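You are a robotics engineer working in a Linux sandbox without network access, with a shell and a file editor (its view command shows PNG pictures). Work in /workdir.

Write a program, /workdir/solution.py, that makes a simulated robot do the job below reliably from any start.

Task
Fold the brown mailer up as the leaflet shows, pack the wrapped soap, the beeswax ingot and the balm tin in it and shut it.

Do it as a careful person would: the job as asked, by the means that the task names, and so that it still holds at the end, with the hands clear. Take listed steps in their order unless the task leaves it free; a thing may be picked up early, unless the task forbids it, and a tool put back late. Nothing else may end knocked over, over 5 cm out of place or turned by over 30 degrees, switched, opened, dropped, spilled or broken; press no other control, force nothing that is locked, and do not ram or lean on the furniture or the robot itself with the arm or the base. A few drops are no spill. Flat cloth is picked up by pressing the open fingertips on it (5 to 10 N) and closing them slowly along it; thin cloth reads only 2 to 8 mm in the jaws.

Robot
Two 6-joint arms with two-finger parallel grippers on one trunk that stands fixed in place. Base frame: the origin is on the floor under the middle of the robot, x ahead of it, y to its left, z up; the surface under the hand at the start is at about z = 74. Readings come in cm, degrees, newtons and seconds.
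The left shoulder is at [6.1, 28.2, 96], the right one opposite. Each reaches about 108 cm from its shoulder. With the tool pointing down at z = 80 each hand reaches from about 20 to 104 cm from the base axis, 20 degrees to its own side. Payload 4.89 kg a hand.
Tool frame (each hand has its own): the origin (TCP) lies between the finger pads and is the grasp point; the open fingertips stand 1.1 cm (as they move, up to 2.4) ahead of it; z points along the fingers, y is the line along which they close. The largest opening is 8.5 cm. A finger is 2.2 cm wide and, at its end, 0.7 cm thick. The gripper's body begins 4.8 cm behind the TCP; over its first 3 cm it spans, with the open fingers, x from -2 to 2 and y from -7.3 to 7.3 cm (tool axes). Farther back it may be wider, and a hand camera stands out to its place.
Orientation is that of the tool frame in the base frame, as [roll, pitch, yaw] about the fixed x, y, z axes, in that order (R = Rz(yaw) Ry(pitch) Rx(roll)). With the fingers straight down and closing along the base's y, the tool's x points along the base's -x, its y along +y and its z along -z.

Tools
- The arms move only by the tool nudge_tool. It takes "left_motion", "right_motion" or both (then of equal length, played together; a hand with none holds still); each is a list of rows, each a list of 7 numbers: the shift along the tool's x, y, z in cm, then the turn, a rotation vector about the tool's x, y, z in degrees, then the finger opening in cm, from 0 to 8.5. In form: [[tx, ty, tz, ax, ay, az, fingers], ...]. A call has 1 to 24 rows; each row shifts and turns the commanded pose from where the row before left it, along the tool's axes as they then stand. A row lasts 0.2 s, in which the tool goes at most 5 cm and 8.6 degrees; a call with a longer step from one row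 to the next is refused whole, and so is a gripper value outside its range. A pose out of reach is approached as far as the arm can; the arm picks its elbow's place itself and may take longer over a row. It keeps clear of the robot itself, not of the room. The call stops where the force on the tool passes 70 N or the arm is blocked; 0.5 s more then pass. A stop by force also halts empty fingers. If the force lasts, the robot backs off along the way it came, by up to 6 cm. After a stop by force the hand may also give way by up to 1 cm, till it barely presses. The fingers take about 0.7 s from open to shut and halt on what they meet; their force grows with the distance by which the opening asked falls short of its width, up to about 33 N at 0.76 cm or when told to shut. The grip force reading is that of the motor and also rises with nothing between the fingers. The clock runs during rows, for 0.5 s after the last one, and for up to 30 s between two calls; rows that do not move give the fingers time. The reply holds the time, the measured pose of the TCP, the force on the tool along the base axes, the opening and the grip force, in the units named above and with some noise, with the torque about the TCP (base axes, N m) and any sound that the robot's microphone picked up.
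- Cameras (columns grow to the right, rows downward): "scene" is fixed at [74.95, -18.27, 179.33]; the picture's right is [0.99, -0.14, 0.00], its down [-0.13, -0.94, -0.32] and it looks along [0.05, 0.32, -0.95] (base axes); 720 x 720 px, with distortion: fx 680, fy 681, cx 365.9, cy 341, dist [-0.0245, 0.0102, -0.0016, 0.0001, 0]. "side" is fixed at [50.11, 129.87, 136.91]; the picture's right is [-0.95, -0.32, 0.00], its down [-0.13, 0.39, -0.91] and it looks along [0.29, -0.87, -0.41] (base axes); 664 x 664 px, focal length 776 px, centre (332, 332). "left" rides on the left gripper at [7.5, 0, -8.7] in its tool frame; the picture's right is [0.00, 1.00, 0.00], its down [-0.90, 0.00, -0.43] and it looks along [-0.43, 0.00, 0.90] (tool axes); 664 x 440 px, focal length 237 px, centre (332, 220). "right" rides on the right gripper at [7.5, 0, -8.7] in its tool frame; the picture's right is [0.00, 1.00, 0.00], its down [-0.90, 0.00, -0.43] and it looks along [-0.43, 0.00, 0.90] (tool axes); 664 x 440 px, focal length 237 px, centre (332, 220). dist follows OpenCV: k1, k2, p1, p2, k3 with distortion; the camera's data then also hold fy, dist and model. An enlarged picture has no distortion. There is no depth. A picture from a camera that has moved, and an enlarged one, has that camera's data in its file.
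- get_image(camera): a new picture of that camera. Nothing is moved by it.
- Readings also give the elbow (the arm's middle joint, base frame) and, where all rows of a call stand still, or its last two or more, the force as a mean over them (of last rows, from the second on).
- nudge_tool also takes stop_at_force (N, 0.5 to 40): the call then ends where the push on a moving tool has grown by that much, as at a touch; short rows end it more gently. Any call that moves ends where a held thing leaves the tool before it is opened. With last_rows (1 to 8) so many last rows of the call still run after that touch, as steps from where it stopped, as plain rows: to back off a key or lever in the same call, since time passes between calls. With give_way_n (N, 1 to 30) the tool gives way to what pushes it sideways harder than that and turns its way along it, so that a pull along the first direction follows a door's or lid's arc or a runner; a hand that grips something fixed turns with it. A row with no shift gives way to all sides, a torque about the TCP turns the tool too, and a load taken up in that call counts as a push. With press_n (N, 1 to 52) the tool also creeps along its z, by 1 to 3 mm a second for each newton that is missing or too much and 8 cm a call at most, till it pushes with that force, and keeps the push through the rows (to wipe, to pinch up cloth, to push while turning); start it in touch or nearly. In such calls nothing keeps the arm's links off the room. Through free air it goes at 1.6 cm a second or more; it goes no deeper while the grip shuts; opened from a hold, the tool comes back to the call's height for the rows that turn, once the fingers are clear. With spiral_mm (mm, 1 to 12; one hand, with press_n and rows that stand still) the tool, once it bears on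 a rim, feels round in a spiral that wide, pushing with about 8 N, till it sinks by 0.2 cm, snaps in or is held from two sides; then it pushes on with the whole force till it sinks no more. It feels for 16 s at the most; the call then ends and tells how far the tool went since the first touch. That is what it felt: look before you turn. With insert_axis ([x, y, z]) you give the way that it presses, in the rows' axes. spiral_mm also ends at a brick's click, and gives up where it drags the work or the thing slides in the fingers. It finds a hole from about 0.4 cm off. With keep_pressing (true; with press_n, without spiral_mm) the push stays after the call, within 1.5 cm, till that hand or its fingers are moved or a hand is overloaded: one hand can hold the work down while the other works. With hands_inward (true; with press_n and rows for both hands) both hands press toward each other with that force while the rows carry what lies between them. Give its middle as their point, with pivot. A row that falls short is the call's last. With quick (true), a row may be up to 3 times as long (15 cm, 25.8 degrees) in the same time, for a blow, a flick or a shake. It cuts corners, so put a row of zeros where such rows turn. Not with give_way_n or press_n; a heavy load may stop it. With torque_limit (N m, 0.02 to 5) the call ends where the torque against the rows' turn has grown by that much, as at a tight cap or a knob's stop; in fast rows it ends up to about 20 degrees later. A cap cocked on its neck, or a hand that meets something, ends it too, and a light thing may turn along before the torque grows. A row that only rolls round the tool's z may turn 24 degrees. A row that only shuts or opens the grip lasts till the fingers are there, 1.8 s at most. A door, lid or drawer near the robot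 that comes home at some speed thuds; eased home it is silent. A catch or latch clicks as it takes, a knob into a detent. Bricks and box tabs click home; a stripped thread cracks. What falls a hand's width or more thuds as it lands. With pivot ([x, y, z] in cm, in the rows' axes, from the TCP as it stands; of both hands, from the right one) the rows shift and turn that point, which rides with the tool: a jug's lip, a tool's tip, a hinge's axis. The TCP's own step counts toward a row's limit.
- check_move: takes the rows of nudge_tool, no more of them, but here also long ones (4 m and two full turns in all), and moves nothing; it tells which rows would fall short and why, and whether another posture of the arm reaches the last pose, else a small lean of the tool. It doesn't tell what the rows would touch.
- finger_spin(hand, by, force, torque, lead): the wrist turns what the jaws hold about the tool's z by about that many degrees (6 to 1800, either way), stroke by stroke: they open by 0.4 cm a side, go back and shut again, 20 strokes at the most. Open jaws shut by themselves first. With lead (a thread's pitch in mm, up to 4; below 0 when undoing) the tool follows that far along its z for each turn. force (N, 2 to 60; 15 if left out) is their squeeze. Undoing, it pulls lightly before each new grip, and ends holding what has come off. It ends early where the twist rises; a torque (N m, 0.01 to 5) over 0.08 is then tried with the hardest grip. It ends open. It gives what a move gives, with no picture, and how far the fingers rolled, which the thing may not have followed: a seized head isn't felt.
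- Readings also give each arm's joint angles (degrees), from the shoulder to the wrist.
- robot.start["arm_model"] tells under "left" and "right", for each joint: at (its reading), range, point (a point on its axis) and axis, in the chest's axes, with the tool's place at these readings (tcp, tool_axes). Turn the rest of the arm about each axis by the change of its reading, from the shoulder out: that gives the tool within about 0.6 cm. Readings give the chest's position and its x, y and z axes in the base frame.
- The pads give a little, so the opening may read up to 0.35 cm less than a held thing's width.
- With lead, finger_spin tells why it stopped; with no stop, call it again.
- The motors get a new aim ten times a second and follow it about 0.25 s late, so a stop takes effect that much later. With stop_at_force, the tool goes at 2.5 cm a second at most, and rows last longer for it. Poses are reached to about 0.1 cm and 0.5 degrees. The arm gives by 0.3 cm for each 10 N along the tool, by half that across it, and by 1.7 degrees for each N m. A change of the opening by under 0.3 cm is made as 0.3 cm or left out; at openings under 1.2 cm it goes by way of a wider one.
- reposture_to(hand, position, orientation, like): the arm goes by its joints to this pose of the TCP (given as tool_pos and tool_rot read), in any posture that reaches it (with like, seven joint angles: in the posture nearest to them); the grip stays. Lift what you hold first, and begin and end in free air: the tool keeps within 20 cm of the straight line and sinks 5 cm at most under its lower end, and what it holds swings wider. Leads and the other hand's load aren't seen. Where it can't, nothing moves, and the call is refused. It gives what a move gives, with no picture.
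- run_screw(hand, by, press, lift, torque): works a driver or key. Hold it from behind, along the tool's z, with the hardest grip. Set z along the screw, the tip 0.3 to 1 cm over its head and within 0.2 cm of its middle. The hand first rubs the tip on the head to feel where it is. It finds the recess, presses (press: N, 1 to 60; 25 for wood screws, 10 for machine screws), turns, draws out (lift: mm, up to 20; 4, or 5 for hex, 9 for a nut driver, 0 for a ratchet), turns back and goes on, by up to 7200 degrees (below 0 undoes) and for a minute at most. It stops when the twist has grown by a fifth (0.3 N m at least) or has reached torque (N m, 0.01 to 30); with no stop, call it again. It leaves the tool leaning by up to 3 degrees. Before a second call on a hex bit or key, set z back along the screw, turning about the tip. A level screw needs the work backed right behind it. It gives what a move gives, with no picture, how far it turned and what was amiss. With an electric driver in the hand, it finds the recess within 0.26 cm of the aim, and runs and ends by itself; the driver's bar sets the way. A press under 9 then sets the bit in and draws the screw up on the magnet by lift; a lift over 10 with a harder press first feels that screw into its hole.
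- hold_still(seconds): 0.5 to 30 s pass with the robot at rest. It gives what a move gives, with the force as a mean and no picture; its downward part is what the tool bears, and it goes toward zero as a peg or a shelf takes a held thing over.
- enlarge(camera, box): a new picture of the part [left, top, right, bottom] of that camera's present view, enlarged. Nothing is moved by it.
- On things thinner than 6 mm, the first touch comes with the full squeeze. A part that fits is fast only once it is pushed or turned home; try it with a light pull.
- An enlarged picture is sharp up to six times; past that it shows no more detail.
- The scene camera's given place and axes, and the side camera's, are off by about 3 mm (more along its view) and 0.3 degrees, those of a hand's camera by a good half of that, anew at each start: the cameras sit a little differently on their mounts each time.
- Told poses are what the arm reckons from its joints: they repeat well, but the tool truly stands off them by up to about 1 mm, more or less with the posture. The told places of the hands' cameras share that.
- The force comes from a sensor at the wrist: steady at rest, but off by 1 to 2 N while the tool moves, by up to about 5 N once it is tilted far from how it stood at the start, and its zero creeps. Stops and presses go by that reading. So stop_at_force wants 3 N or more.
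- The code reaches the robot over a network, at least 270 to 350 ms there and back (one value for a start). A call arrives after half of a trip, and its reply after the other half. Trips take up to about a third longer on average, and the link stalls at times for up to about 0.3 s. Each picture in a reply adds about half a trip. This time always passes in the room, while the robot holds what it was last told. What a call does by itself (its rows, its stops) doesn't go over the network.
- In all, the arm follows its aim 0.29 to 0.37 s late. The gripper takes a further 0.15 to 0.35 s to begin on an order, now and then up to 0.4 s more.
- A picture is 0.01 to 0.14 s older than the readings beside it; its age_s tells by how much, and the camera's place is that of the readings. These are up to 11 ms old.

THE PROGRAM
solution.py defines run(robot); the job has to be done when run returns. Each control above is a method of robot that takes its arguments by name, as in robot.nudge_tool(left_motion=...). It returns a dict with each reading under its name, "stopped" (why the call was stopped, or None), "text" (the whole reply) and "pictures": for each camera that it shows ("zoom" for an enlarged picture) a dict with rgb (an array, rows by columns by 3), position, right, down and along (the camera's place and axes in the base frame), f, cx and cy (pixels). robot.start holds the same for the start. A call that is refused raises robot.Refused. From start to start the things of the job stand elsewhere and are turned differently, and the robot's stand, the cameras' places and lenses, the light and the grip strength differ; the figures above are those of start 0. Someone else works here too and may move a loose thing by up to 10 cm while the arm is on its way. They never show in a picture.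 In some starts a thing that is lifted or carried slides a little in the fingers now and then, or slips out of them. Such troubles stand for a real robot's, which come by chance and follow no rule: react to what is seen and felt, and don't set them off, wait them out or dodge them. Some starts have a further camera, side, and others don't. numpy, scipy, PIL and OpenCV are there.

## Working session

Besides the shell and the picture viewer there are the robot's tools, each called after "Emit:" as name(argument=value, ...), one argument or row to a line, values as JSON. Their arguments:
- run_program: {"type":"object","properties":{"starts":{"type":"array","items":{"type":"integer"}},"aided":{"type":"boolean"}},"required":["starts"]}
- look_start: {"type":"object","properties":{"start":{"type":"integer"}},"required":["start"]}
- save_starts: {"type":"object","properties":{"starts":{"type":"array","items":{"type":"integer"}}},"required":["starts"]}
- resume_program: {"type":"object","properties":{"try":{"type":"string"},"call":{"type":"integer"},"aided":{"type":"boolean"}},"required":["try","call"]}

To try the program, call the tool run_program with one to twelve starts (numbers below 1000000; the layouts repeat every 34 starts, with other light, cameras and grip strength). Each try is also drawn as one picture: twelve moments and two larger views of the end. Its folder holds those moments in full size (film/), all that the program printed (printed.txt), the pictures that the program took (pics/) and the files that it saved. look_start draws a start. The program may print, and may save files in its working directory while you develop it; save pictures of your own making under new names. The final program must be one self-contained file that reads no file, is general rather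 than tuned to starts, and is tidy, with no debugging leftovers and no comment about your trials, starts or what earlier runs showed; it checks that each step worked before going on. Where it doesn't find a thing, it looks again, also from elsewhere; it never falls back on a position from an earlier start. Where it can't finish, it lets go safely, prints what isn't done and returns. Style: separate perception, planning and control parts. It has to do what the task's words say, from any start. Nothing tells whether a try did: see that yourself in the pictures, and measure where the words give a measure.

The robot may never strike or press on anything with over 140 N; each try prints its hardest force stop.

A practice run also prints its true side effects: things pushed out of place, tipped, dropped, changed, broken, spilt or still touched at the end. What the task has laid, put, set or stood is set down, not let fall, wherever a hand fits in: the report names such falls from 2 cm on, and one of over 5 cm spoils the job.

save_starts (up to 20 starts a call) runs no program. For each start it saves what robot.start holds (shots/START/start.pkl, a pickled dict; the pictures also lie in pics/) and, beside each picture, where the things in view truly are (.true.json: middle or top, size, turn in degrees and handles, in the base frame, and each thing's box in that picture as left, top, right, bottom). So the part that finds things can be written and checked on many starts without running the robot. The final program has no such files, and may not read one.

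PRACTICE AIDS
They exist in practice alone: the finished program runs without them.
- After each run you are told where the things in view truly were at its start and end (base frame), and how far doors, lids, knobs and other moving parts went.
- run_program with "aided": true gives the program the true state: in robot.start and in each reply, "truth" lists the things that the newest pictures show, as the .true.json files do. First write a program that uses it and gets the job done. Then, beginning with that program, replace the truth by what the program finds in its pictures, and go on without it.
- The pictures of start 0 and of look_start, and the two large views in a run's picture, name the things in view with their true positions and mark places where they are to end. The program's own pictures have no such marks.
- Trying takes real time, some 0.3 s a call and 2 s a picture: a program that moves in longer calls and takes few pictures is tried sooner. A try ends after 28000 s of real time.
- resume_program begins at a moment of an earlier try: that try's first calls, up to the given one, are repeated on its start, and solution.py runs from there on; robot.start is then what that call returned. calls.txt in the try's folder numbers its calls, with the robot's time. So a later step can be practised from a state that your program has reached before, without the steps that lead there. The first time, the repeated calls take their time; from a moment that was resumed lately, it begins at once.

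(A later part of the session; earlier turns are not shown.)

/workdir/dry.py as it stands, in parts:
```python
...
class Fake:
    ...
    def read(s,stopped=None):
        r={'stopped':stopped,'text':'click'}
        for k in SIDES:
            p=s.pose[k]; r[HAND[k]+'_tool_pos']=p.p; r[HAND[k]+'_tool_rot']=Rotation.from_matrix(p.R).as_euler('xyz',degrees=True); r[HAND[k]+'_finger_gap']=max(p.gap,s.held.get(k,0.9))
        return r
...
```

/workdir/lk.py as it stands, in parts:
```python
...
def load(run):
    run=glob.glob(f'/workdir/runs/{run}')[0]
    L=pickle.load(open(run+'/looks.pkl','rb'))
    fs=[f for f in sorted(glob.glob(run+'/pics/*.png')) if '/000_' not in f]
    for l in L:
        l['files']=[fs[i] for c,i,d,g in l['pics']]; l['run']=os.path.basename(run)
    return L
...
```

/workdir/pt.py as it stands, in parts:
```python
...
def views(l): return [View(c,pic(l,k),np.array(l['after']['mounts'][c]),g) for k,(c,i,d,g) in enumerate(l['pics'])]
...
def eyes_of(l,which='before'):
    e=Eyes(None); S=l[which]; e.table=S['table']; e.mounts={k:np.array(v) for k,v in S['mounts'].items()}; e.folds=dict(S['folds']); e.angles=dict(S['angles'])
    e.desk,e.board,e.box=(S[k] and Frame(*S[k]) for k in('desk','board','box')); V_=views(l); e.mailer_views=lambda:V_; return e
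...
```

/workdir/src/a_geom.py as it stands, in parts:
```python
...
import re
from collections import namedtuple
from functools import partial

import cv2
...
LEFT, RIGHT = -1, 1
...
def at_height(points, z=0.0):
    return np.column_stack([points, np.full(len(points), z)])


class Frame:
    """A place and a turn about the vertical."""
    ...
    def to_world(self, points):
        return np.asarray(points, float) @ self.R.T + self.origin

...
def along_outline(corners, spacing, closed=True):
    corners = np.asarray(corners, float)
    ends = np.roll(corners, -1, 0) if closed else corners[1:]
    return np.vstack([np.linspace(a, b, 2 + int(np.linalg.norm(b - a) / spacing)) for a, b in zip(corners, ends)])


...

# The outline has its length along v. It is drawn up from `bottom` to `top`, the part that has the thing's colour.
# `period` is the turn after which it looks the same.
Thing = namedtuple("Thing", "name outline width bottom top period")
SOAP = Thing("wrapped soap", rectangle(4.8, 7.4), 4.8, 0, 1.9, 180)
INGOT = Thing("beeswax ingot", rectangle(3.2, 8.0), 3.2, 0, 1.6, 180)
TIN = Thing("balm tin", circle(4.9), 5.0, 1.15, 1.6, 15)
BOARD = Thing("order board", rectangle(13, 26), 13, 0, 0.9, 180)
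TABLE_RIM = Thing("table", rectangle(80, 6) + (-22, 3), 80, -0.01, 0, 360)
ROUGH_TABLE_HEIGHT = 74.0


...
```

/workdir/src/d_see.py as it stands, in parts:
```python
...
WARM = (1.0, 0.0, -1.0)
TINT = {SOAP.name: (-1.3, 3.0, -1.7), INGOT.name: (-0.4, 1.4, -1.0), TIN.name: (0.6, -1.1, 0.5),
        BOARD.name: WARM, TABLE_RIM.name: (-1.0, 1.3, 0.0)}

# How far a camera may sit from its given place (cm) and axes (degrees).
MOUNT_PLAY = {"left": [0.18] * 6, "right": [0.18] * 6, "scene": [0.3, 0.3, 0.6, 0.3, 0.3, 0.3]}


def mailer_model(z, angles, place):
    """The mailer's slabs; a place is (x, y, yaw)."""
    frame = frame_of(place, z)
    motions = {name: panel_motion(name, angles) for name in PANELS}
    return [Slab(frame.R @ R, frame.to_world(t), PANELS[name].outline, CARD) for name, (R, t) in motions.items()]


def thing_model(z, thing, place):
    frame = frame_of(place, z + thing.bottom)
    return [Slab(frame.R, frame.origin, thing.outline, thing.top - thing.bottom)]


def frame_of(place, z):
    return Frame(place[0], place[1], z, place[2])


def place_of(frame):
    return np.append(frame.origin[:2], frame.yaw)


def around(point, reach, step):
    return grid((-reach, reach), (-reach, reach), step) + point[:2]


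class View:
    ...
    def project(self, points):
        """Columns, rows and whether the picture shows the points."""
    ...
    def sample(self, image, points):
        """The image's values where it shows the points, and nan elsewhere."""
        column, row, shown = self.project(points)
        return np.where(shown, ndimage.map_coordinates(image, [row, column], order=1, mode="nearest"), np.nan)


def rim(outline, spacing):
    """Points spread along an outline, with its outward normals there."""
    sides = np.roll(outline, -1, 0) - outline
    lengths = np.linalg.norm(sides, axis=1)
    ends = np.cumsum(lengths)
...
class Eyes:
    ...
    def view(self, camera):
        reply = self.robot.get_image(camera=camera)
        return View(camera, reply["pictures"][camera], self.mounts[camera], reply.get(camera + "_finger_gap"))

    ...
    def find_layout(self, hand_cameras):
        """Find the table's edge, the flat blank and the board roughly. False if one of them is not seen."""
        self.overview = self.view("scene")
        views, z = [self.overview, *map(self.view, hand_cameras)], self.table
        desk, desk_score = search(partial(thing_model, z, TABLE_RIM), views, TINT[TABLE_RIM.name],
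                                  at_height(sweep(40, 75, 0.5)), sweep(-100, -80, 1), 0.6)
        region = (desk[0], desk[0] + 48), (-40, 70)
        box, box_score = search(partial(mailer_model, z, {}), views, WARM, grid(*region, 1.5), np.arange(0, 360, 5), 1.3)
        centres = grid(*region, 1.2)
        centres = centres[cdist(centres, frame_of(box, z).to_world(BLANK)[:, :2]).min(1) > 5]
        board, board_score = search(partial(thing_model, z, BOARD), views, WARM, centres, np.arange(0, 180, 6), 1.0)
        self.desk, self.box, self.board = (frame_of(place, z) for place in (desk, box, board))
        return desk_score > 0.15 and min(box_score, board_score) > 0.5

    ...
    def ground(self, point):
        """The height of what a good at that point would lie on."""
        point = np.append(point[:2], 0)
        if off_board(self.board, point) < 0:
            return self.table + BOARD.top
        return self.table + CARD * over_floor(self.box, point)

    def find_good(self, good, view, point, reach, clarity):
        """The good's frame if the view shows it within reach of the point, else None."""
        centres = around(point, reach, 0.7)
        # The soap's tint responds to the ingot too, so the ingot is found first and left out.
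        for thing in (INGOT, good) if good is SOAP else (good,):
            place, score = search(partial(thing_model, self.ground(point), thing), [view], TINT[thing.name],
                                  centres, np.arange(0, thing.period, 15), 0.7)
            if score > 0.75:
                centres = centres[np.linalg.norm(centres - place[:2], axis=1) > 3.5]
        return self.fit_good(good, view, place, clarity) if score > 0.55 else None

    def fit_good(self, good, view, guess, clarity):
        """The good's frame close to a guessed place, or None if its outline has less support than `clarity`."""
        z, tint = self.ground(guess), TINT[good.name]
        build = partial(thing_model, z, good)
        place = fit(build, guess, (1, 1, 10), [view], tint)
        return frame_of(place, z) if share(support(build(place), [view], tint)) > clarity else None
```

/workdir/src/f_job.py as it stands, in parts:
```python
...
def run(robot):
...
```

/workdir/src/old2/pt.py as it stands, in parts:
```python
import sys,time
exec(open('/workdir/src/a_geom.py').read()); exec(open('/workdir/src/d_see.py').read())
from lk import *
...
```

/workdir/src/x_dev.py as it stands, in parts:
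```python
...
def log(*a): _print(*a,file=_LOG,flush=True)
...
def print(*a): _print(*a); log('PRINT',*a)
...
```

```bash
cd /workdir; grep -n "STEP 9" -A 45 runs/051_start29/log.txt | sed 's/  */ /g' | cut -c1-230; echo; grep -E "STEP (9|10|11|12)|pick<|LOOK (seek|pick)" runs/051_start12/log.txt | sed 's/  */ /g' | cut -c1-200 | grep -E "STEP|TOUCH|LOOK"
```

```text
163:STEP 9 pack the wrapped soap after call 208
164-[209] seek<pack t=509.9 | r [23.09 5.82 22.42] F[ 0 0 -1] g8.53 p25
165-[210] LOOK seek<pack find_good s0.99 s0.93 =0.62 wrapped soap right -> [ 89.4 -0.5 166.29] box [24.39 20.02 0.9 ] err [ 0.1 -0.1] -6
166-[211] pick<fetch check_move every row is in reach
167-[212] pick<fetch t=515.2 | r [24.45 19.88 6.25] F[ 0 -1 1] g7.33 p13
168-[213] LOOK pick<fetch find_good s0.38 s0.86 =0.96 wrapped soap right -> [86.39 0.42 -6.71] box [23.48 17.02 0.9 ] err [-0.01 0.22] -1
169-[214] seek<pack t=519.8 | r [24.43 13.9 22.39] F[ 0 0 -1] g8.53 p22
170-[215] LOOK seek<pack find_good s0.96 s0.66 =0.88 wrapped soap right -> [86.48 0.27 -5.49] box [23.63 17.1 0.9 ] err [0.08 0.07] 1
171-[216] pick<fetch check_move every row is in reach
172-[217] pick<fetch t=526.0 | r [23.64 17.01 6.22] F[ 1 -2 1] g7.12 p14
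173-[218] LOOK pick<fetch find_good s0.60 s0.71 =0.95 wrapped soap right -> [86.36 0.4 -6.55] box [23.51 16.98 0.9 ] err [-0.04 0.2 ] -1
174-[219] pick<fetch t=527.8 | r [23.6 16.97 5.74] F[ 1 -1 1] g7.12 p14
175-[220] pick<fetch t=531.2 TOUCH | r [23.56 16.94 2.87] F[ 1 -1 2] g7.12 p14
176-[221] LOOK pick<fetch fit_good =0.95 wrapped soap right -> [86.37 0.44 -7.08] box [23.46 16.99 0.9 ] err [-0.03 0.24] -1
177-[222] seek<pack t=536.3 | r [23.64 10.96 22.32] F[ 0 0 -1] g8.32 p23
178-[223] LOOK seek<pack find_good s0.99 s0.63 =0.76 wrapped soap right -> [86.51 0.29 -5.17] box [23.61 17.13 0.9 ] err [0.11 0.09] 1
179-[224] pick<fetch check_move every row is in reach
180-[225] pick<fetch t=541.9 | r [23.71 17.06 6.3 ] F[ 1 -2 1] g7.15 p14
181-[226] LOOK pick<fetch find_good s0.59 s0.73 =0.59 wrapped soap right -> [82.31 0.5 -7.36] box [23.41 12.93 0.9 ] err [-4.09 0.3 ] -1
182-[227] seek<pack t=547.0 | r [23.74 11.08 22.33] F[ 0 0 -1] g8.37 p23
183-[228] LOOK seek<pack find_good s0.96 s0.66 =0.75 wrapped soap right -> [86.43 0.26 -4.33] box [23.65 17.06 0.9 ] err [0.03 0.06] 2
184-[229] pick<fetch check_move every row is in reach
185-[230] pick<fetch t=552.7 | r [23.76 17. 6.32] F[ 1 -2 0] g7.36 p14
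186-[231] LOOK pick<fetch find_good s0.64 s0.72 =0.60 wrapped soap right -> [ 82.31 0.53 172.38] box [23.39 12.94 0.9 ] err [-4.09 0.33] -2
187-[232] seek<pack t=558.4 | r [23.72 10.99 22.38] F[ 0 -1 -1] g8.53 p23
188-[233] LOOK seek<pack find_good s0.97 s0.66 =0.75 wrapped soap right -> [86.49 0.26 -4.87] box [23.64 17.11 0.9 ] err [0.09 0.06] 1
189-[234] pick<fetch check_move every row is in reach
190-[235] pick<fetch t=564.0 | r [23.75 17.02 6.31] F[ 1 -2 1] g7.23 p14
191-[236] LOOK pick<fetch find_good s0.60 s0.71 =0.59 wrapped soap right -> [82.3 0.49 -7.34] box [23.43 12.93 0.9 ] err [-4.1 0.29] -1
192-[237] seek<pack t=569.2 | r [23.73 11.09 22.31] F[ 1 -1 -1] g8.32 p23
193-[238] LOOK seek<pack find_good s0.96 s0.66 =0.76 wrapped soap right -> [86.46 0.26 -4.73] box [23.65 17.09 0.9 ] err [0.06 0.06] 1
194-[239] pick<fetch check_move every row is in reach
195-[240] pick<fetch t=574.8 | r [23.66 17. 6.29] F[ 0 -1 1] g7.33 p14
196-[241] LOOK pick<fetch find_good s0.64 s0.73 =0.60 wrapped soap right -> [ 82.32 0.52 172.2 ] box [23.4 12.94 0.9 ] err [-4.08 0.32] -2
197-[242] seek<pack t=579.9 | r [23.71 11. 22.35] F[ 0 -1 -1] g8.45 p23
198-[243] LOOK seek<pack find_good s0.96 s0.66 =0.72 wrapped soap right -> [ 86.54 0.34 170.42] box [23.57 17.16 0.9 ] err [0.14 0.14] -4
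199-[244] pick<fetch check_move every row is in reach
200-[245] pick<fetch t=585.4 | r [23.68 17.06 6.25] F[ 1 -2 0] g7.33 p14
201-[246] LOOK pick<fetch find_good s0.55 s0.87 =0.95 wrapped soap right -> [86.34 0.4 -6.56] box [23.5 16.97 0.9 ] err [-0.06 0.2 ] -1
202-[247] pick<fetch t=587.5 | r [23.57 16.89 5.76] F[ 1 -1 1] g7.33 p14
203-[248] pick<fetch t=590.9 TOUCH | r [23.57 16.88 2.87] F[ 1 -1 2] g7.33 p14
204-[249] LOOK pick<fetch fit_good =0.94 wrapped soap right -> [86.36 0.43 -7.02] box [23.47 16.99 0.9 ] err [-0.04 0.23] -1
205-[250] seek<pack t=595.9 | r [23.62 10.89 22.32] F[ 0 -1 -1] g8.27 p23
206-[251] LOOK seek<pack find_good s0.99 s0.63 =0.74 wrapped soap right -> [86.49 0.26 -4.51] box [23.64 17.11 0.9 ] err [0.09 0.06] 1
207-[252] pick<fetch check_move every row is in reach
208-[253] pick<fetch t=601.6 | r [23.76 16.99 6.27] F[ 1 -2 1] g7.23 p14

STEP 9 pack the wrapped soap after call 210
[212] LOOK seek<pack find_good s0.68 s0.91 =0.61 wrapped soap right -> [ 83.13 -17.82 150.51] box [41.8 13.77 0.9 ] err [ 0.13 -0.02] -0
[215] LOOK pick<fetch find_good s0.40 s0.96 =0.91 wrapped soap right -> [ 83.08 -17.66 150.32] box [41.64 13.71 0.9 ] err [0.08 0.14] -1
[217] pick<fetch t=516.8 TOUCH | r [41.59 13.73 1.26] F[ 1 -2 2] g7.16 p3
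[218] LOOK pick<fetch fit_good =0.95 wrapped soap right -> [ 83.1 -17.68 151.05] box [41.67 13.73 0.9 ] err [0.1 0.12] 0
[233] LOOK seek<pack find_good s0.48 s0.96 =1.00 wrapped soap right -> [69.69 29.69 90.18] box [-5.67 0.32 0.3 ] err [ 0.09 -0.01] -1
STEP 10 pack the balm tin after call 234
[236] LOOK seek<pack find_good s1.00 =1.00 balm tin right -> [68.64 -9.82 -0.81] box [33.83 -0.76 0.9 ] err [-0.06 -0.02] -2
[239] LOOK pick<fetch find_good s1.00 =1.00 balm tin right -> [68.71 -9.83 0.33] box [33.84 -0.69 0.9 ] err [ 0.01 -0.03] -1
[241] pick<fetch t=562.9 TOUCH | r [33.79 -0.51 1.25] F[1 0 0] g7.4 p18
[242] LOOK pick<fetch fit_good =1.00 balm tin right -> [68.72 -9.83 -0.15] box [33.85 -0.68 0.9 ] err [ 0.02 -0.03] -1
[257] LOOK seek<pack find_good s1.00 =0.96 balm tin right -> [70.85 18.49 0.65] box [5.38 1.46 0.3 ] err [ 0.05 -0.01] -0
STEP 11 pack the beeswax ingot after call 258
[260] LOOK seek<pack find_good s0.68 =0.51 beeswax ingot right -> [ 76.09 -13.89 150.76] box [37.76 6.7 0.9 ] err [ 0.29 -0.09] -0
[263] LOOK pick<fetch find_good s1.00 =0.90 beeswax ingot right -> [ 75.93 -13.65 149.95] box [37.52 6.54 0.9 ] err [0.13 0.15] -1
[265] pick<fetch t=609.1 TOUCH | r [37.51 6.8 1.29] F[1 1 1] g5.64 p6
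[266] LOOK pick<fetch fit_good =0.87 beeswax ingot right -> [ 76. -13.64 149.83] box [37.51 6.61 0.9 ] err [0.2 0.16] -1
[272] LOOK seek<pack find_good s0.88 =0.57 beeswax ingot right -> [ 70.8 -4.95 111.2 ] box [28.82 1.41 0.9 ] err [ 0.3 -0.15] 0
[275] LOOK pick<fetch find_good s0.87 =0.86 beeswax ingot right -> [ 70.71 -4.8 110.8 ] box [28.67 1.32 0.9 ] err [ 0.21 -0. ] -0
[277] pick<fetch t=628.6 TOUCH | r [28.65 1.33 1.25] F[1 0 1] g5.64 p19
[278] LOOK pick<fetch fit_good =0.90 beeswax ingot right -> [ 70.7 -4.71 111.14] box [28.58 1.31 0.9 ] err [0.2 0.09] 0
[290] LOOK seek<pack find_good s1.00 =1.00 beeswax ingot right -> [69.55 23.93 89.7 ] box [-0. 0.17 0.3 ] err [0.05 0.03] -0
STEP 12 fold the right wing after call 291
```

```bash
cd /workdir; ls start0/pics; ls shots/0/pics; python3 - <<'E'
import json
j=json.load(open('start0/pics/000_scene.true.json')) if __import__('os').path.exists('start0/pics/000_scene.true.json') else json.load(open('shots/0/pics/000_scene.true.json'))
j=j if isinstance(j,list) else j.get('things',j)
for t in j: print({k:v for k,v in t.items() if k not in ('box',)})
E
```

```text
000_left.json
000_left.png
000_right.json
000_right.png
000_scene.json
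000_scene.png
000_side.json
000_side.png
000_left.json
000_left.png
000_left.true.json
000_right.json
000_right.png
000_right.true.json
000_scene.json
000_scene.png
000_scene.true.json
000_side.json
000_side.png
000_side.true.json
{'name': 'brown mailer', 'centre': [72.7, 29.3, 74.1], 'size': [20.6, 12.8, 0.3], 'yaw': -112.0, 'tilt': 0, 'foot_top_z': [74.0, 74.3]}
{'name': 'wrapped soap', 'centre': [86.0, -17.7, 75.8], 'size': [7.4, 4.8, 1.9], 'yaw': 167.0, 'tilt': 0, 'foot_top_z': [74.9, 76.8]}
{'name': 'brown mailer inside', 'top': [73.0, 29.1, 74.3], 'size': [16.2, 10.1], 'yaw': -112.0}
{'name': 'beeswax ingot', 'centre': [87.8, -9.7, 75.7], 'size': [8.0, 3.2, 1.6], 'yaw': 167.0, 'tilt': 0, 'foot_top_z': [74.9, 76.5]}
{'name': 'balm tin', 'centre': [89.7, -1.7, 75.7], 'size': [5.0, 5.0, 1.7], 'yaw': 167.0, 'tilt': 0, 'foot_top_z': [74.9, 76.6]}
{'name': 'brown mailer front wall', 'centre': [63.6, 32.9, 74.1], 'moves': 'turns', 'axis': [0.37, 0.93, 0.0], 'pivot': [66.7, 31.7, 74.1], 'now': 0.0, 'shut_open': [90.0, 0.0]}
{'name': 'brown mailer right front ear', 'centre': [58.9, 20.9, 74.1], 'handles': [[58.4, 18.6, 74.1]], 'moves': 'turns', 'axis': [-0.93, 0.37, 0.0], 'pivot': [59.8, 23.7, 74.1], 'now': -0.0, 'shut_open': [90.0, 0.0]}
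{'name': 'brown mailer right outer wall', 'centre': [67.6, 16.5, 74.1], 'moves': 'turns', 'axis': [-0.93, 0.37, 0.0], 'pivot': [68.8, 19.7, 74.1], 'now': 0.0, 'shut_open': [90.0, 0.0]}
{'name': 'brown mailer right wall top', 'centre': [66.2, 13.1, 74.1], 'moves': 'turns', 'axis': [-0.93, 0.37, 0.0], 'pivot': [66.3, 13.4, 74.1], 'now': 0.0, 'shut_open': [90.0, 0.0]}
{'name': 'brown mailer left front ear', 'centre': [68.5, 44.8, 74.1], 'handles': [[69.7, 46.8, 74.1]], 'moves': 'turns', 'axis': [0.93, -0.37, 0.0], 'pivot': [67.2, 42.2, 74.1], 'now': -0.0, 'shut_open': [90.0, 0.0]}
{'name': 'brown mailer right inner wall', 'centre': [64.8, 9.6, 74.1], 'handles': [[63.8, 7.3, 74.1]], 'moves': 'turns', 'axis': [-0.93, 0.37, 0.0], 'pivot': [66.0, 12.8, 74.1], 'now': 0.0, 'shut_open': [90.0, 0.0]}
{'name': 'brown mailer back wall', 'centre': [81.8, 25.6, 74.1], 'moves': 'turns', 'axis': [-0.37, -0.93, 0.0], 'pivot': [78.6, 26.9, 74.1], 'now': -0.0, 'shut_open': [90.0, 0.0]}
{'name': 'brown mailer left outer wall', 'centre': [77.8, 42.1, 74.1], 'moves': 'turns', 'axis': [0.93, -0.37, 0.0], 'pivot': [76.5, 38.9, 74.1], 'now': 0.0, 'shut_open': [90.0, 0.0]}
{'name': 'brown mailer right back ear', 'centre': [76.9, 13.8, 74.1], 'handles': [[75.6, 11.7, 74.1]], 'moves': 'turns', 'axis': [-0.93, 0.37, 0.0], 'pivot': [78.1, 16.4, 74.1], 'now': 0.0, 'shut_open': [90.0, 0.0]}
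{'name': 'brown mailer left wall top', 'centre': [79.2, 45.5, 74.1], 'moves': 'turns', 'axis': [0.93, -0.37, 0.0], 'pivot': [79.0, 45.2, 74.1], 'now': 0.0, 'shut_open': [90.0, 0.0]}
{'name': 'order board', 'centre': [87.8, -9.7, 74.4], 'size': [13.0, 26.0, 0.9], 'yaw': 167.0, 'tilt': 0, 'foot_top_z': [74.0, 74.9]}
```

View /workdir/start0/pics/000_scene.png

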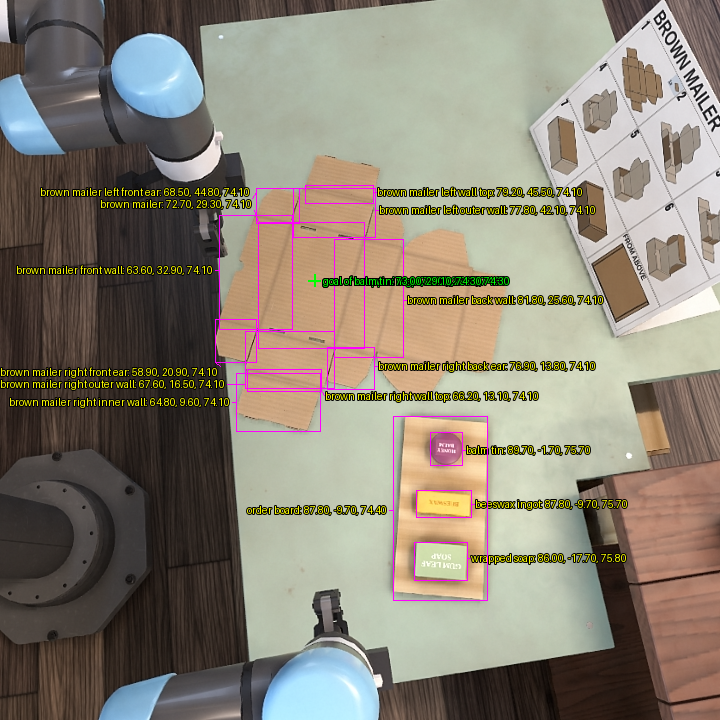

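```bash
cd /workdir; python3 lk.py 520 051_start29:210 051_start29:213 051_start29:221 051_start29:226 051_start12:266 051_start12:272; sed -n '/^\[26[5-9]\]/p;/^\[27[01]\]/p' runs/051_start12/log.txt | sed 's/  */ /g' | cut -c1-200
```

```text
[265] pick<fetch t=609.1 TOUCH | r [37.51 6.8 1.29] F[1 1 1] g5.64 p6
[266] LOOK pick<fetch fit_good =0.87 beeswax ingot right -> [ 76. -13.64 149.83] box [37.51 6.61 0.9 ] err [0.2 0.16] -1
[267] pick<fetch t=611.8 | r [37.46 6.78 1.49] F[1 0 0] g3.2 p6
[268] pick<fetch t=613.4 | r [37.47 6.76 5.07] F[ 1 0 -1] g3.2 p6
[269] fetch<pack t=616.1 LEFT-TOOL | r [25.25 -0.38 5.22] F[1 1 0] g0.0 p24
[270] fetch<pack t=617.4 | r [22.96 -1.93 5.32] F[ 2 0 -1] g0.0 p28
[271] seek<pack t=619.4 | r [22.96 -8.05 22.45] F[1 0 0] g8.53 p30
```

View /workdir/pics/m.png

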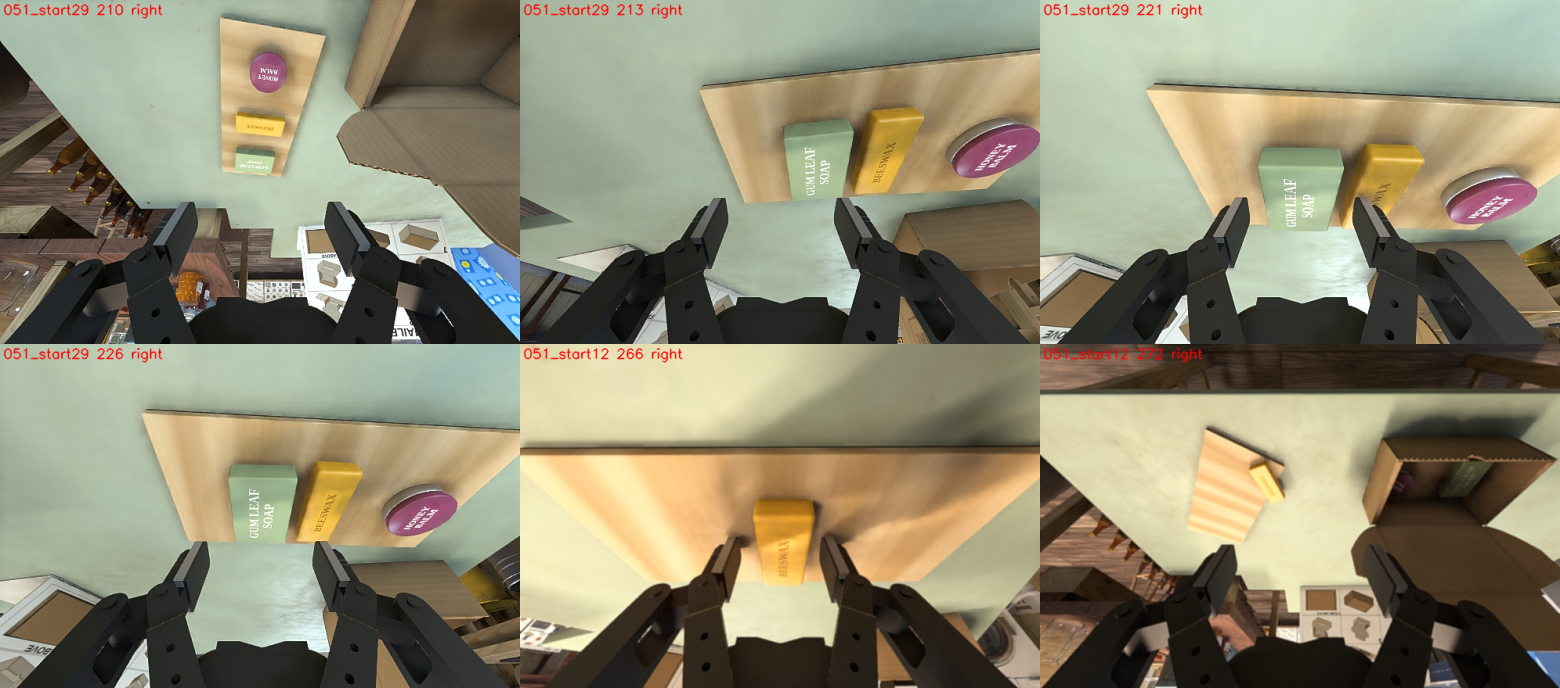

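```bash
cd /workdir; cat > t1.py <<'E'
exec(open('pt.py').read())
G={t.name:t for t in (SOAP,INGOT,TIN)}
for r in sorted(glob.glob('runs/0[45]*')):
    if not os.path.exists(r+'/looks.pkl'): continue
    try: L=load(os.path.basename(r))
    except Exception as e: print(r,'ERR',e); continue
    g=[l for l in L if l['kind'] in('find_good','fit_good')]
    if g: print(os.path.basename(r),len(g),end='; ')
print()
import subprocess
print(subprocess.run("grep -h 'LOOK.*_good' runs/048_start16/log.txt | sed 's/  */ /g' | cut -c1-170",shell=True,capture_output=True,text=True).stdout)
print(subprocess.run("grep -H 'fetch.*LEFT-TOOL' runs/04*/log.txt runs/05*/log.txt | sed 's/  */ /g' | cut -c1-170",shell=True,capture_output=True,text=True).stdout)
E
python3 t1.py
```

```text
runs/045_start12 ERR too many values to unpack (expected 4)
runs/045_start16 ERR too many values to unpack (expected 4)
runs/045_start19 ERR too many values to unpack (expected 4)
runs/045_start25 ERR too many values to unpack (expected 4)
runs/045_start29 ERR too many values to unpack (expected 4)
runs/045_start4 ERR too many values to unpack (expected 4)
runs/046_start12 ERR too many values to unpack (expected 4)
runs/046_start15 ERR too many values to unpack (expected 4)
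runs/046_start16 ERR too many values to unpack (expected 4)
runs/046_start23 ERR too many values to unpack (expected 4)
runs/046_start29 ERR too many values to unpack (expected 4)
runs/046_start7 ERR too many values to unpack (expected 4)
048_start16 18; 051_start11 12; 051_start12 15; 051_start19 12; 051_start25 12; 051_start29 19; 
[200] LOOK seek<pack find_good s0.99 s0.99 =0.73 wrapped soap right -> [94.76 -7.11 34.29] box [29.09 25.12 0.9 ] err [ 0.16 -0.11] -4
[205] LOOK pick<fetch find_good s0.42 s0.99 =0.94 wrapped soap right -> [94.72 -7.21 37.19] box [29.19 25.09 0.9 ] err [ 0.12 -0.21] -1
[208] LOOK pick<fetch fit_good =0.96 wrapped soap right -> [94.72 -7.19 37.17] box [29.16 25.09 0.9 ] err [ 0.12 -0.19] -1
[215] LOOK seek<pack find_good s0.21 s0.25 wrapped soap right -> None box None true [67.6, 1.0, 74.9] 0.0
[216] LOOK seek<pack find_good s0.37 s0.40 wrapped soap scene -> None box None true [67.6, 1.0, 74.9] 0.0
[218] LOOK seek<pack find_good s1.00 s0.50 wrapped soap right -> None box None true [67.6, 1.0, 74.9] 0.0
[219] LOOK seek<pack find_good s1.00 s0.96 =0.98 wrapped soap scene -> [67.56 0.93 90.14] box [21.11 -2.1 0. ] err [-0.04 -0.07] 0
[222] LOOK pick<fetch find_good s0.46 s0.95 =0.95 wrapped soap right -> [67.79 0.99 90.1 ] box [21.05 -1.87 0. ] err [ 0.19 -0.01] 0
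[225] LOOK pick<fetch fit_good =0.95 wrapped soap right -> [67.75 0.97 90.84] box [21.07 -1.9 0. ] err [ 0.15 -0.03] 1
[240] LOOK seek<pack find_good s0.52 s0.96 =0.98 wrapped soap right -> [70.06 27.82 90.87] box [-5.75 0.35 0.3 ] err [ 0.16 -0.08] -0
[243] LOOK seek<pack find_good s1.00 =1.00 balm tin right -> [ 81.72 -17.08 0.16] box [39.19 11.85 0.9 ] err [ 0.12 -0.08] 7
[246] LOOK pick<fetch find_good s1.00 =1.00 balm tin right -> [ 81.63 -17.09 0.25] box [39.2 11.76 0.9 ] err [ 0.03 -0.09] 7
[249] LOOK pick<fetch fit_good =1.00 balm tin right -> [ 81.59 -17.06 0.41] box [39.17 11.72 0.9 ] err [-0.01 -0.06] 7
[265] LOOK seek<pack find_good s1.00 =1.00 balm tin right -> [71.73 16.87 0.59] box [5.15 1.97 0.3 ] err [0.13 0.07] 4
[268] LOOK seek<pack find_good s1.00 =0.86 beeswax ingot right -> [ 88.33 -12.08 37.46] box [34.14 18.5 0.9 ] err [ 0.23 -0.08] -1
[271] LOOK pick<fetch find_good s0.98 =0.92 beeswax ingot right -> [ 88.28 -12.26 37.42] box [34.32 18.46 0.9 ] err [ 0.18 -0.26] -1
[274] LOOK pick<fetch fit_good =0.90 beeswax ingot right -> [ 88.27 -12.26 37.02] box [34.32 18.45 0.9 ] err [ 0.17 -0.26] -1
[286] LOOK seek<pack find_good s1.00 =1.00 beeswax ingot right -> [70.06 22.12 89.87] box [-0.07 0.33 0.3 ] err [0.16 0.02] -0

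runs/048_start16/log.txt:[212] fetch<pack t=464.4 LEFT-TOOL | r [15.66 -1.65 9.09] F[0 1 1] g1.68 p32
runs/051_start12/log.txt:[269] fetch<pack t=616.1 LEFT-TOOL | r [25.25 -0.38 5.22] F[1 1 0] g0.0 p24
```

```bash
cd /workdir; cat > t1.py <<'E'
exec(open('pt.py').read())
G={t.name:t for t in (SOAP,INGOT,TIN)}
L=[l for r in ['048_start16']+[f'051_start{n}' for n in (11,12,19,25,29)] for l in load(r) if l['kind'] in('find_good','fit_good')]
print(len(L))
# colours inside each thing
rows={k:[] for k in G}; med=[]
for l in L:
    v=views(l)[-1]; y=v.logs[...,1]-v.logs[...,2]; rg=v.logs[...,0]-v.logs[...,1]; m=np.median(y); m2=np.median(rg); med.append(m)
    for k,t in G.items():
        T=l['truth'].get(k)
        if not T: continue
        f=Frame(*T['centre'][:2],T['foot_top_z'][1],T['yaw']-90)
        P=f.to_world(at_height(t.outline*0.7))
        a=v.sample(y,P); b=v.sample(rg,P)
        if np.isfinite(a).sum()>=len(P)*0.75: rows[k].append((np.nanmedian(a)-m,np.nanmedian(b)-m2,np.nanmedian(a),np.nanmedian(b),T['centre'][1]>12))
print('median',np.percentile(med,[0,10,50,90,100]))
for k,r in rows.items():
    r=np.array(r)
    for boxed in (0,1):
        q=r[r[:,4]==boxed]
        if len(q): print(k,boxed,len(q),'g-b rel',np.percentile(q[:,0],[0,10,50,90,100]),'r-g rel',np.percentile(q[:,1],[0,10,50,90,100]),'abs g-b',np.percentile(q[:,2],[0,10,50,90,100]),'abs r-g',np.percentile(q[:,3],[0,10,50,90,100]))
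E
python3 t1.py
```

```text
88
median [0.07 0.1  0.15 0.23 0.24]
wrapped soap 0 39 g-b rel [0.07 0.09 0.13 0.14 0.18] r-g rel [-0.09 -0.07 -0.06 -0.03 -0.01] abs g-b [0.19 0.21 0.24 0.32 0.33] abs r-g [-0.12 -0.12 -0.07  0.    0.03]
wrapped soap 1 18 g-b rel [-0.1   0.05  0.13  0.16  0.17] r-g rel [-0.1  -0.09 -0.08 -0.03  0.04] abs g-b [0.11 0.2  0.31 0.33 0.34] abs r-g [-0.09 -0.08 -0.01  0.03  0.1 ]
beeswax ingot 0 78 g-b rel [-0.08  0.16  0.46  0.65  0.73] r-g rel [-0.06  0.    0.17  0.25  0.29] abs g-b [0.09 0.36 0.61 0.77 0.88] abs r-g [0.01 0.07 0.17 0.23 0.31]
beeswax ingot 1 5 g-b rel [0.64 0.66 0.74 0.79 0.8 ] r-g rel [0.25 0.25 0.27 0.28 0.28] abs g-b [0.83 0.85 0.9  0.92 0.92] abs r-g [0.28 0.28 0.31 0.34 0.34]
balm tin 0 48 g-b rel [-0.4  -0.4  -0.36 -0.24 -0.08] r-g rel [0.02 0.43 0.51 0.58 0.59] abs g-b [-0.29 -0.28 -0.22 -0.09  0.09] abs r-g [0.03 0.44 0.53 0.55 0.62]
balm tin 1 19 g-b rel [-0.39 -0.38 -0.32  0.2   0.21] r-g rel [0.04 0.13 0.42 0.5  0.52] abs g-b [-0.25 -0.25 -0.09  0.4   0.41] abs r-g [0.1  0.15 0.49 0.52 0.55]
```

```bash
cd /workdir; cp -r src src_051; python3 - <<'E'
import re
def sub(f,a,b,n=1):
    s=open(f).read(); assert s.count(a)>=1,(f,a); assert n==0 or s.count(a)==n,(f,a,s.count(a)); open(f,'w').write(s.replace(a,b))
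def between(f,a,b,new):
    s=open(f).read(); i=s.index(a); j=s.index(b,i) if b else len(s); open(f,'w').write(s[:i]+new+s[j:])
g,d,c,j='src/a_geom.py','src/d_see.py','src/c_plan.py','src/f_job.py'
sub(g,"from collections import namedtuple\n","from collections import namedtuple\nfrom dataclasses import dataclass\n")
between(g,"# The outline has its length along v.","SOAP = Thing",'''@dataclass(frozen=True, eq=False)
class Thing:
    """An outline with its length along v, drawn up from `bottom` to `top`: the part that has the thing's colour."""

    name: str
    outline: np.ndarray
    width: float
    bottom: float
    top: float
    period: float  # the turn after which it looks the same


''')
sub(g,"ROUGH_TABLE_HEIGHT = 74.0\n","GOODS = (SOAP, INGOT, TIN)\nROUGH_TABLE_HEIGHT = 74.0\n")
between(d,"TINT = {","\n\n# How far a camera",'''TINT = {SOAP: (-1.3, 3.0, -1.7), INGOT: (-0.4, 1.4, -1.0), TIN: (0.6, -1.1, 0.5), TABLE_RIM: (-1.0, 1.3, 0.0)}''')
sub(d,"TINT[TABLE_RIM.name]","TINT[TABLE_RIM]",2)
sub(d,'''mode="nearest"), np.nan)
''','''mode="nearest"), np.nan)

    def blank_out(self, points):
        """Drop the part of the picture that lies between the points."""
        pixels = np.column_stack(self.project(points)[:2]).round().astype(np.int32)
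        cv2.fillConvexPoly(self.logs, cv2.convexHull(pixels), (np.nan,) * 3)
''')
sub(d,'''def frame_of(place, z):''','''def edge_points(model):
    return np.vstack([at_height(along_outline(slab.outline, 0.6), z) @ slab.R.T + slab.t
                      for slab in model for z in (0, slab.thickness)])


def frame_of(place, z):''')
between(d,"    def find_good(self","    def fit_good",'''    def obstacles(self, goods):
        """Points on the edges of the mailer, the board and the given goods."""
        model = mailer_model(self.table, self.angles, place_of(self.box))
        for thing, frame in {BOARD: self.board, **goods}.items():
            model += thing_model(frame.origin[2], thing, place_of(frame))
        return edge_points(model)

    def find_goods(self, view, point, reach, clarity):
        """The frames of the goods that the view shows within reach of the point.

        Their tints overlap, so the plainest one is taken first and blanked out before the others are sought.
        """
        centres, z, found = around(point, reach, 0.7), self.ground(point), {}
        for _ in GOODS:
            best = {good: search(partial(thing_model, z, good), [view], TINT[good], centres, np.arange(0, good.period, 15), 0.7)
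                    for good in GOODS if good not in found}
            good = max(best, key=lambda good: best[good][1])
            place, score = best[good]
            if score < 0.55:
                break
            found[good] = self.fit_good(good, view, place, clarity)
            view.blank_out(edge_points(thing_model(z, good, place)))
        return {good: frame for good, frame in found.items() if frame}

''')
sub(d,"TINT[good.name]","TINT[good]")
E
cat > t1.py <<'E'
exec(open('pt.py').read())
G={t.name:t for t in GOODS}
L=[l for r in ['048_start16']+[f'051_start{n}' for n in (11,12,19,25,29)] for l in load(r) if l['kind']=='find_good']
TR=[]; _s=search; _sh=share
def search(*a):
    r=_s(*a); TR.append(f'{a[0].args[1].name[-4:]}{r[1]:.2f}'); return r
def share(a):
    r=_sh(a); TR.append(f'={r:.2f}'); return r
t0=time.time()
for l in L:
    e=eyes_of(l); v=views(l)[-1]; pt,reach,cl=l['args']; TR.clear()
    if reach==4: reach=9
    f=e.find_goods(v,pt,reach,cl); o=''; bad=G[l['good']] not in f
    for g in GOODS:
        T=l['truth'].get(g.name)
        if g in f:
            err=np.linalg.norm(f[g].origin[:2]-T['centre'][:2]) if T else 99
            o+=f' {g.name[-4:]}:{err:.1f}'; bad|=err>0.6
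        elif T and np.abs(np.array(T['centre'][:2])-pt[:2]).max()<reach-1: o+=f' {g.name[-4:]}:MISS'; bad|=reach==20
    if bad or (l['run'][-2:]=='29' and l['n']<227): print(l['run'],l['n'],l['good'][-4:],v.camera,reach,o,'|',' '.join(TR))
print(len(L),(time.time()-t0)/len(L))
E
python3 t1.py
```

```text
048_start16 215 soap right 9  | soap0.25 ngot0.21  tin0.12
048_start16 216 soap scene 9  | soap0.40 ngot0.37  tin0.21
048_start16 218 soap right 20  ngot:0.3  tin:0.2 | soap0.61 ngot1.00  tin1.00 =1.00 soap0.61 ngot1.00 =0.85 soap0.50
051_start11 237  tin right 9  ngot:1.0  tin:0.2 | soap0.83 ngot0.89  tin1.00 =1.00 soap0.69 ngot0.89 =0.55 soap0.25
051_start29 210 soap right 20  soap:0.1 ngot:0.3  tin:0.1 | soap0.93 ngot0.99  tin1.00 =1.00 soap0.93 ngot0.99 =0.89 soap0.93 =0.62
051_start29 213 soap right 9  soap:0.2 ngot:0.3 | soap0.89 ngot0.94  tin0.28 =0.98 soap0.79  tin0.27 =0.96  tin0.20
051_start29 215 soap right 20  soap:0.1 ngot:0.2  tin:MISS | soap0.72 ngot0.96  tin0.43 =0.97 soap0.74  tin0.43 =0.87  tin0.43
051_start29 218 soap right 9  soap:0.2 ngot:0.2 | soap0.72 ngot1.00  tin0.27 =0.99 soap0.80  tin0.26 =0.95  tin0.17
051_start29 223 soap right 20  soap:0.1 ngot:0.2  tin:0.1 | soap0.63 ngot0.99  tin0.76 =0.97 soap0.68  tin0.76 =1.00 soap0.68 =0.78
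051_start29 226 soap right 9  soap:0.2 ngot:0.3 | soap0.72 ngot1.00  tin0.28 =0.99 soap0.81  tin0.26 =0.94  tin0.17
68 0.3933633986641379
```

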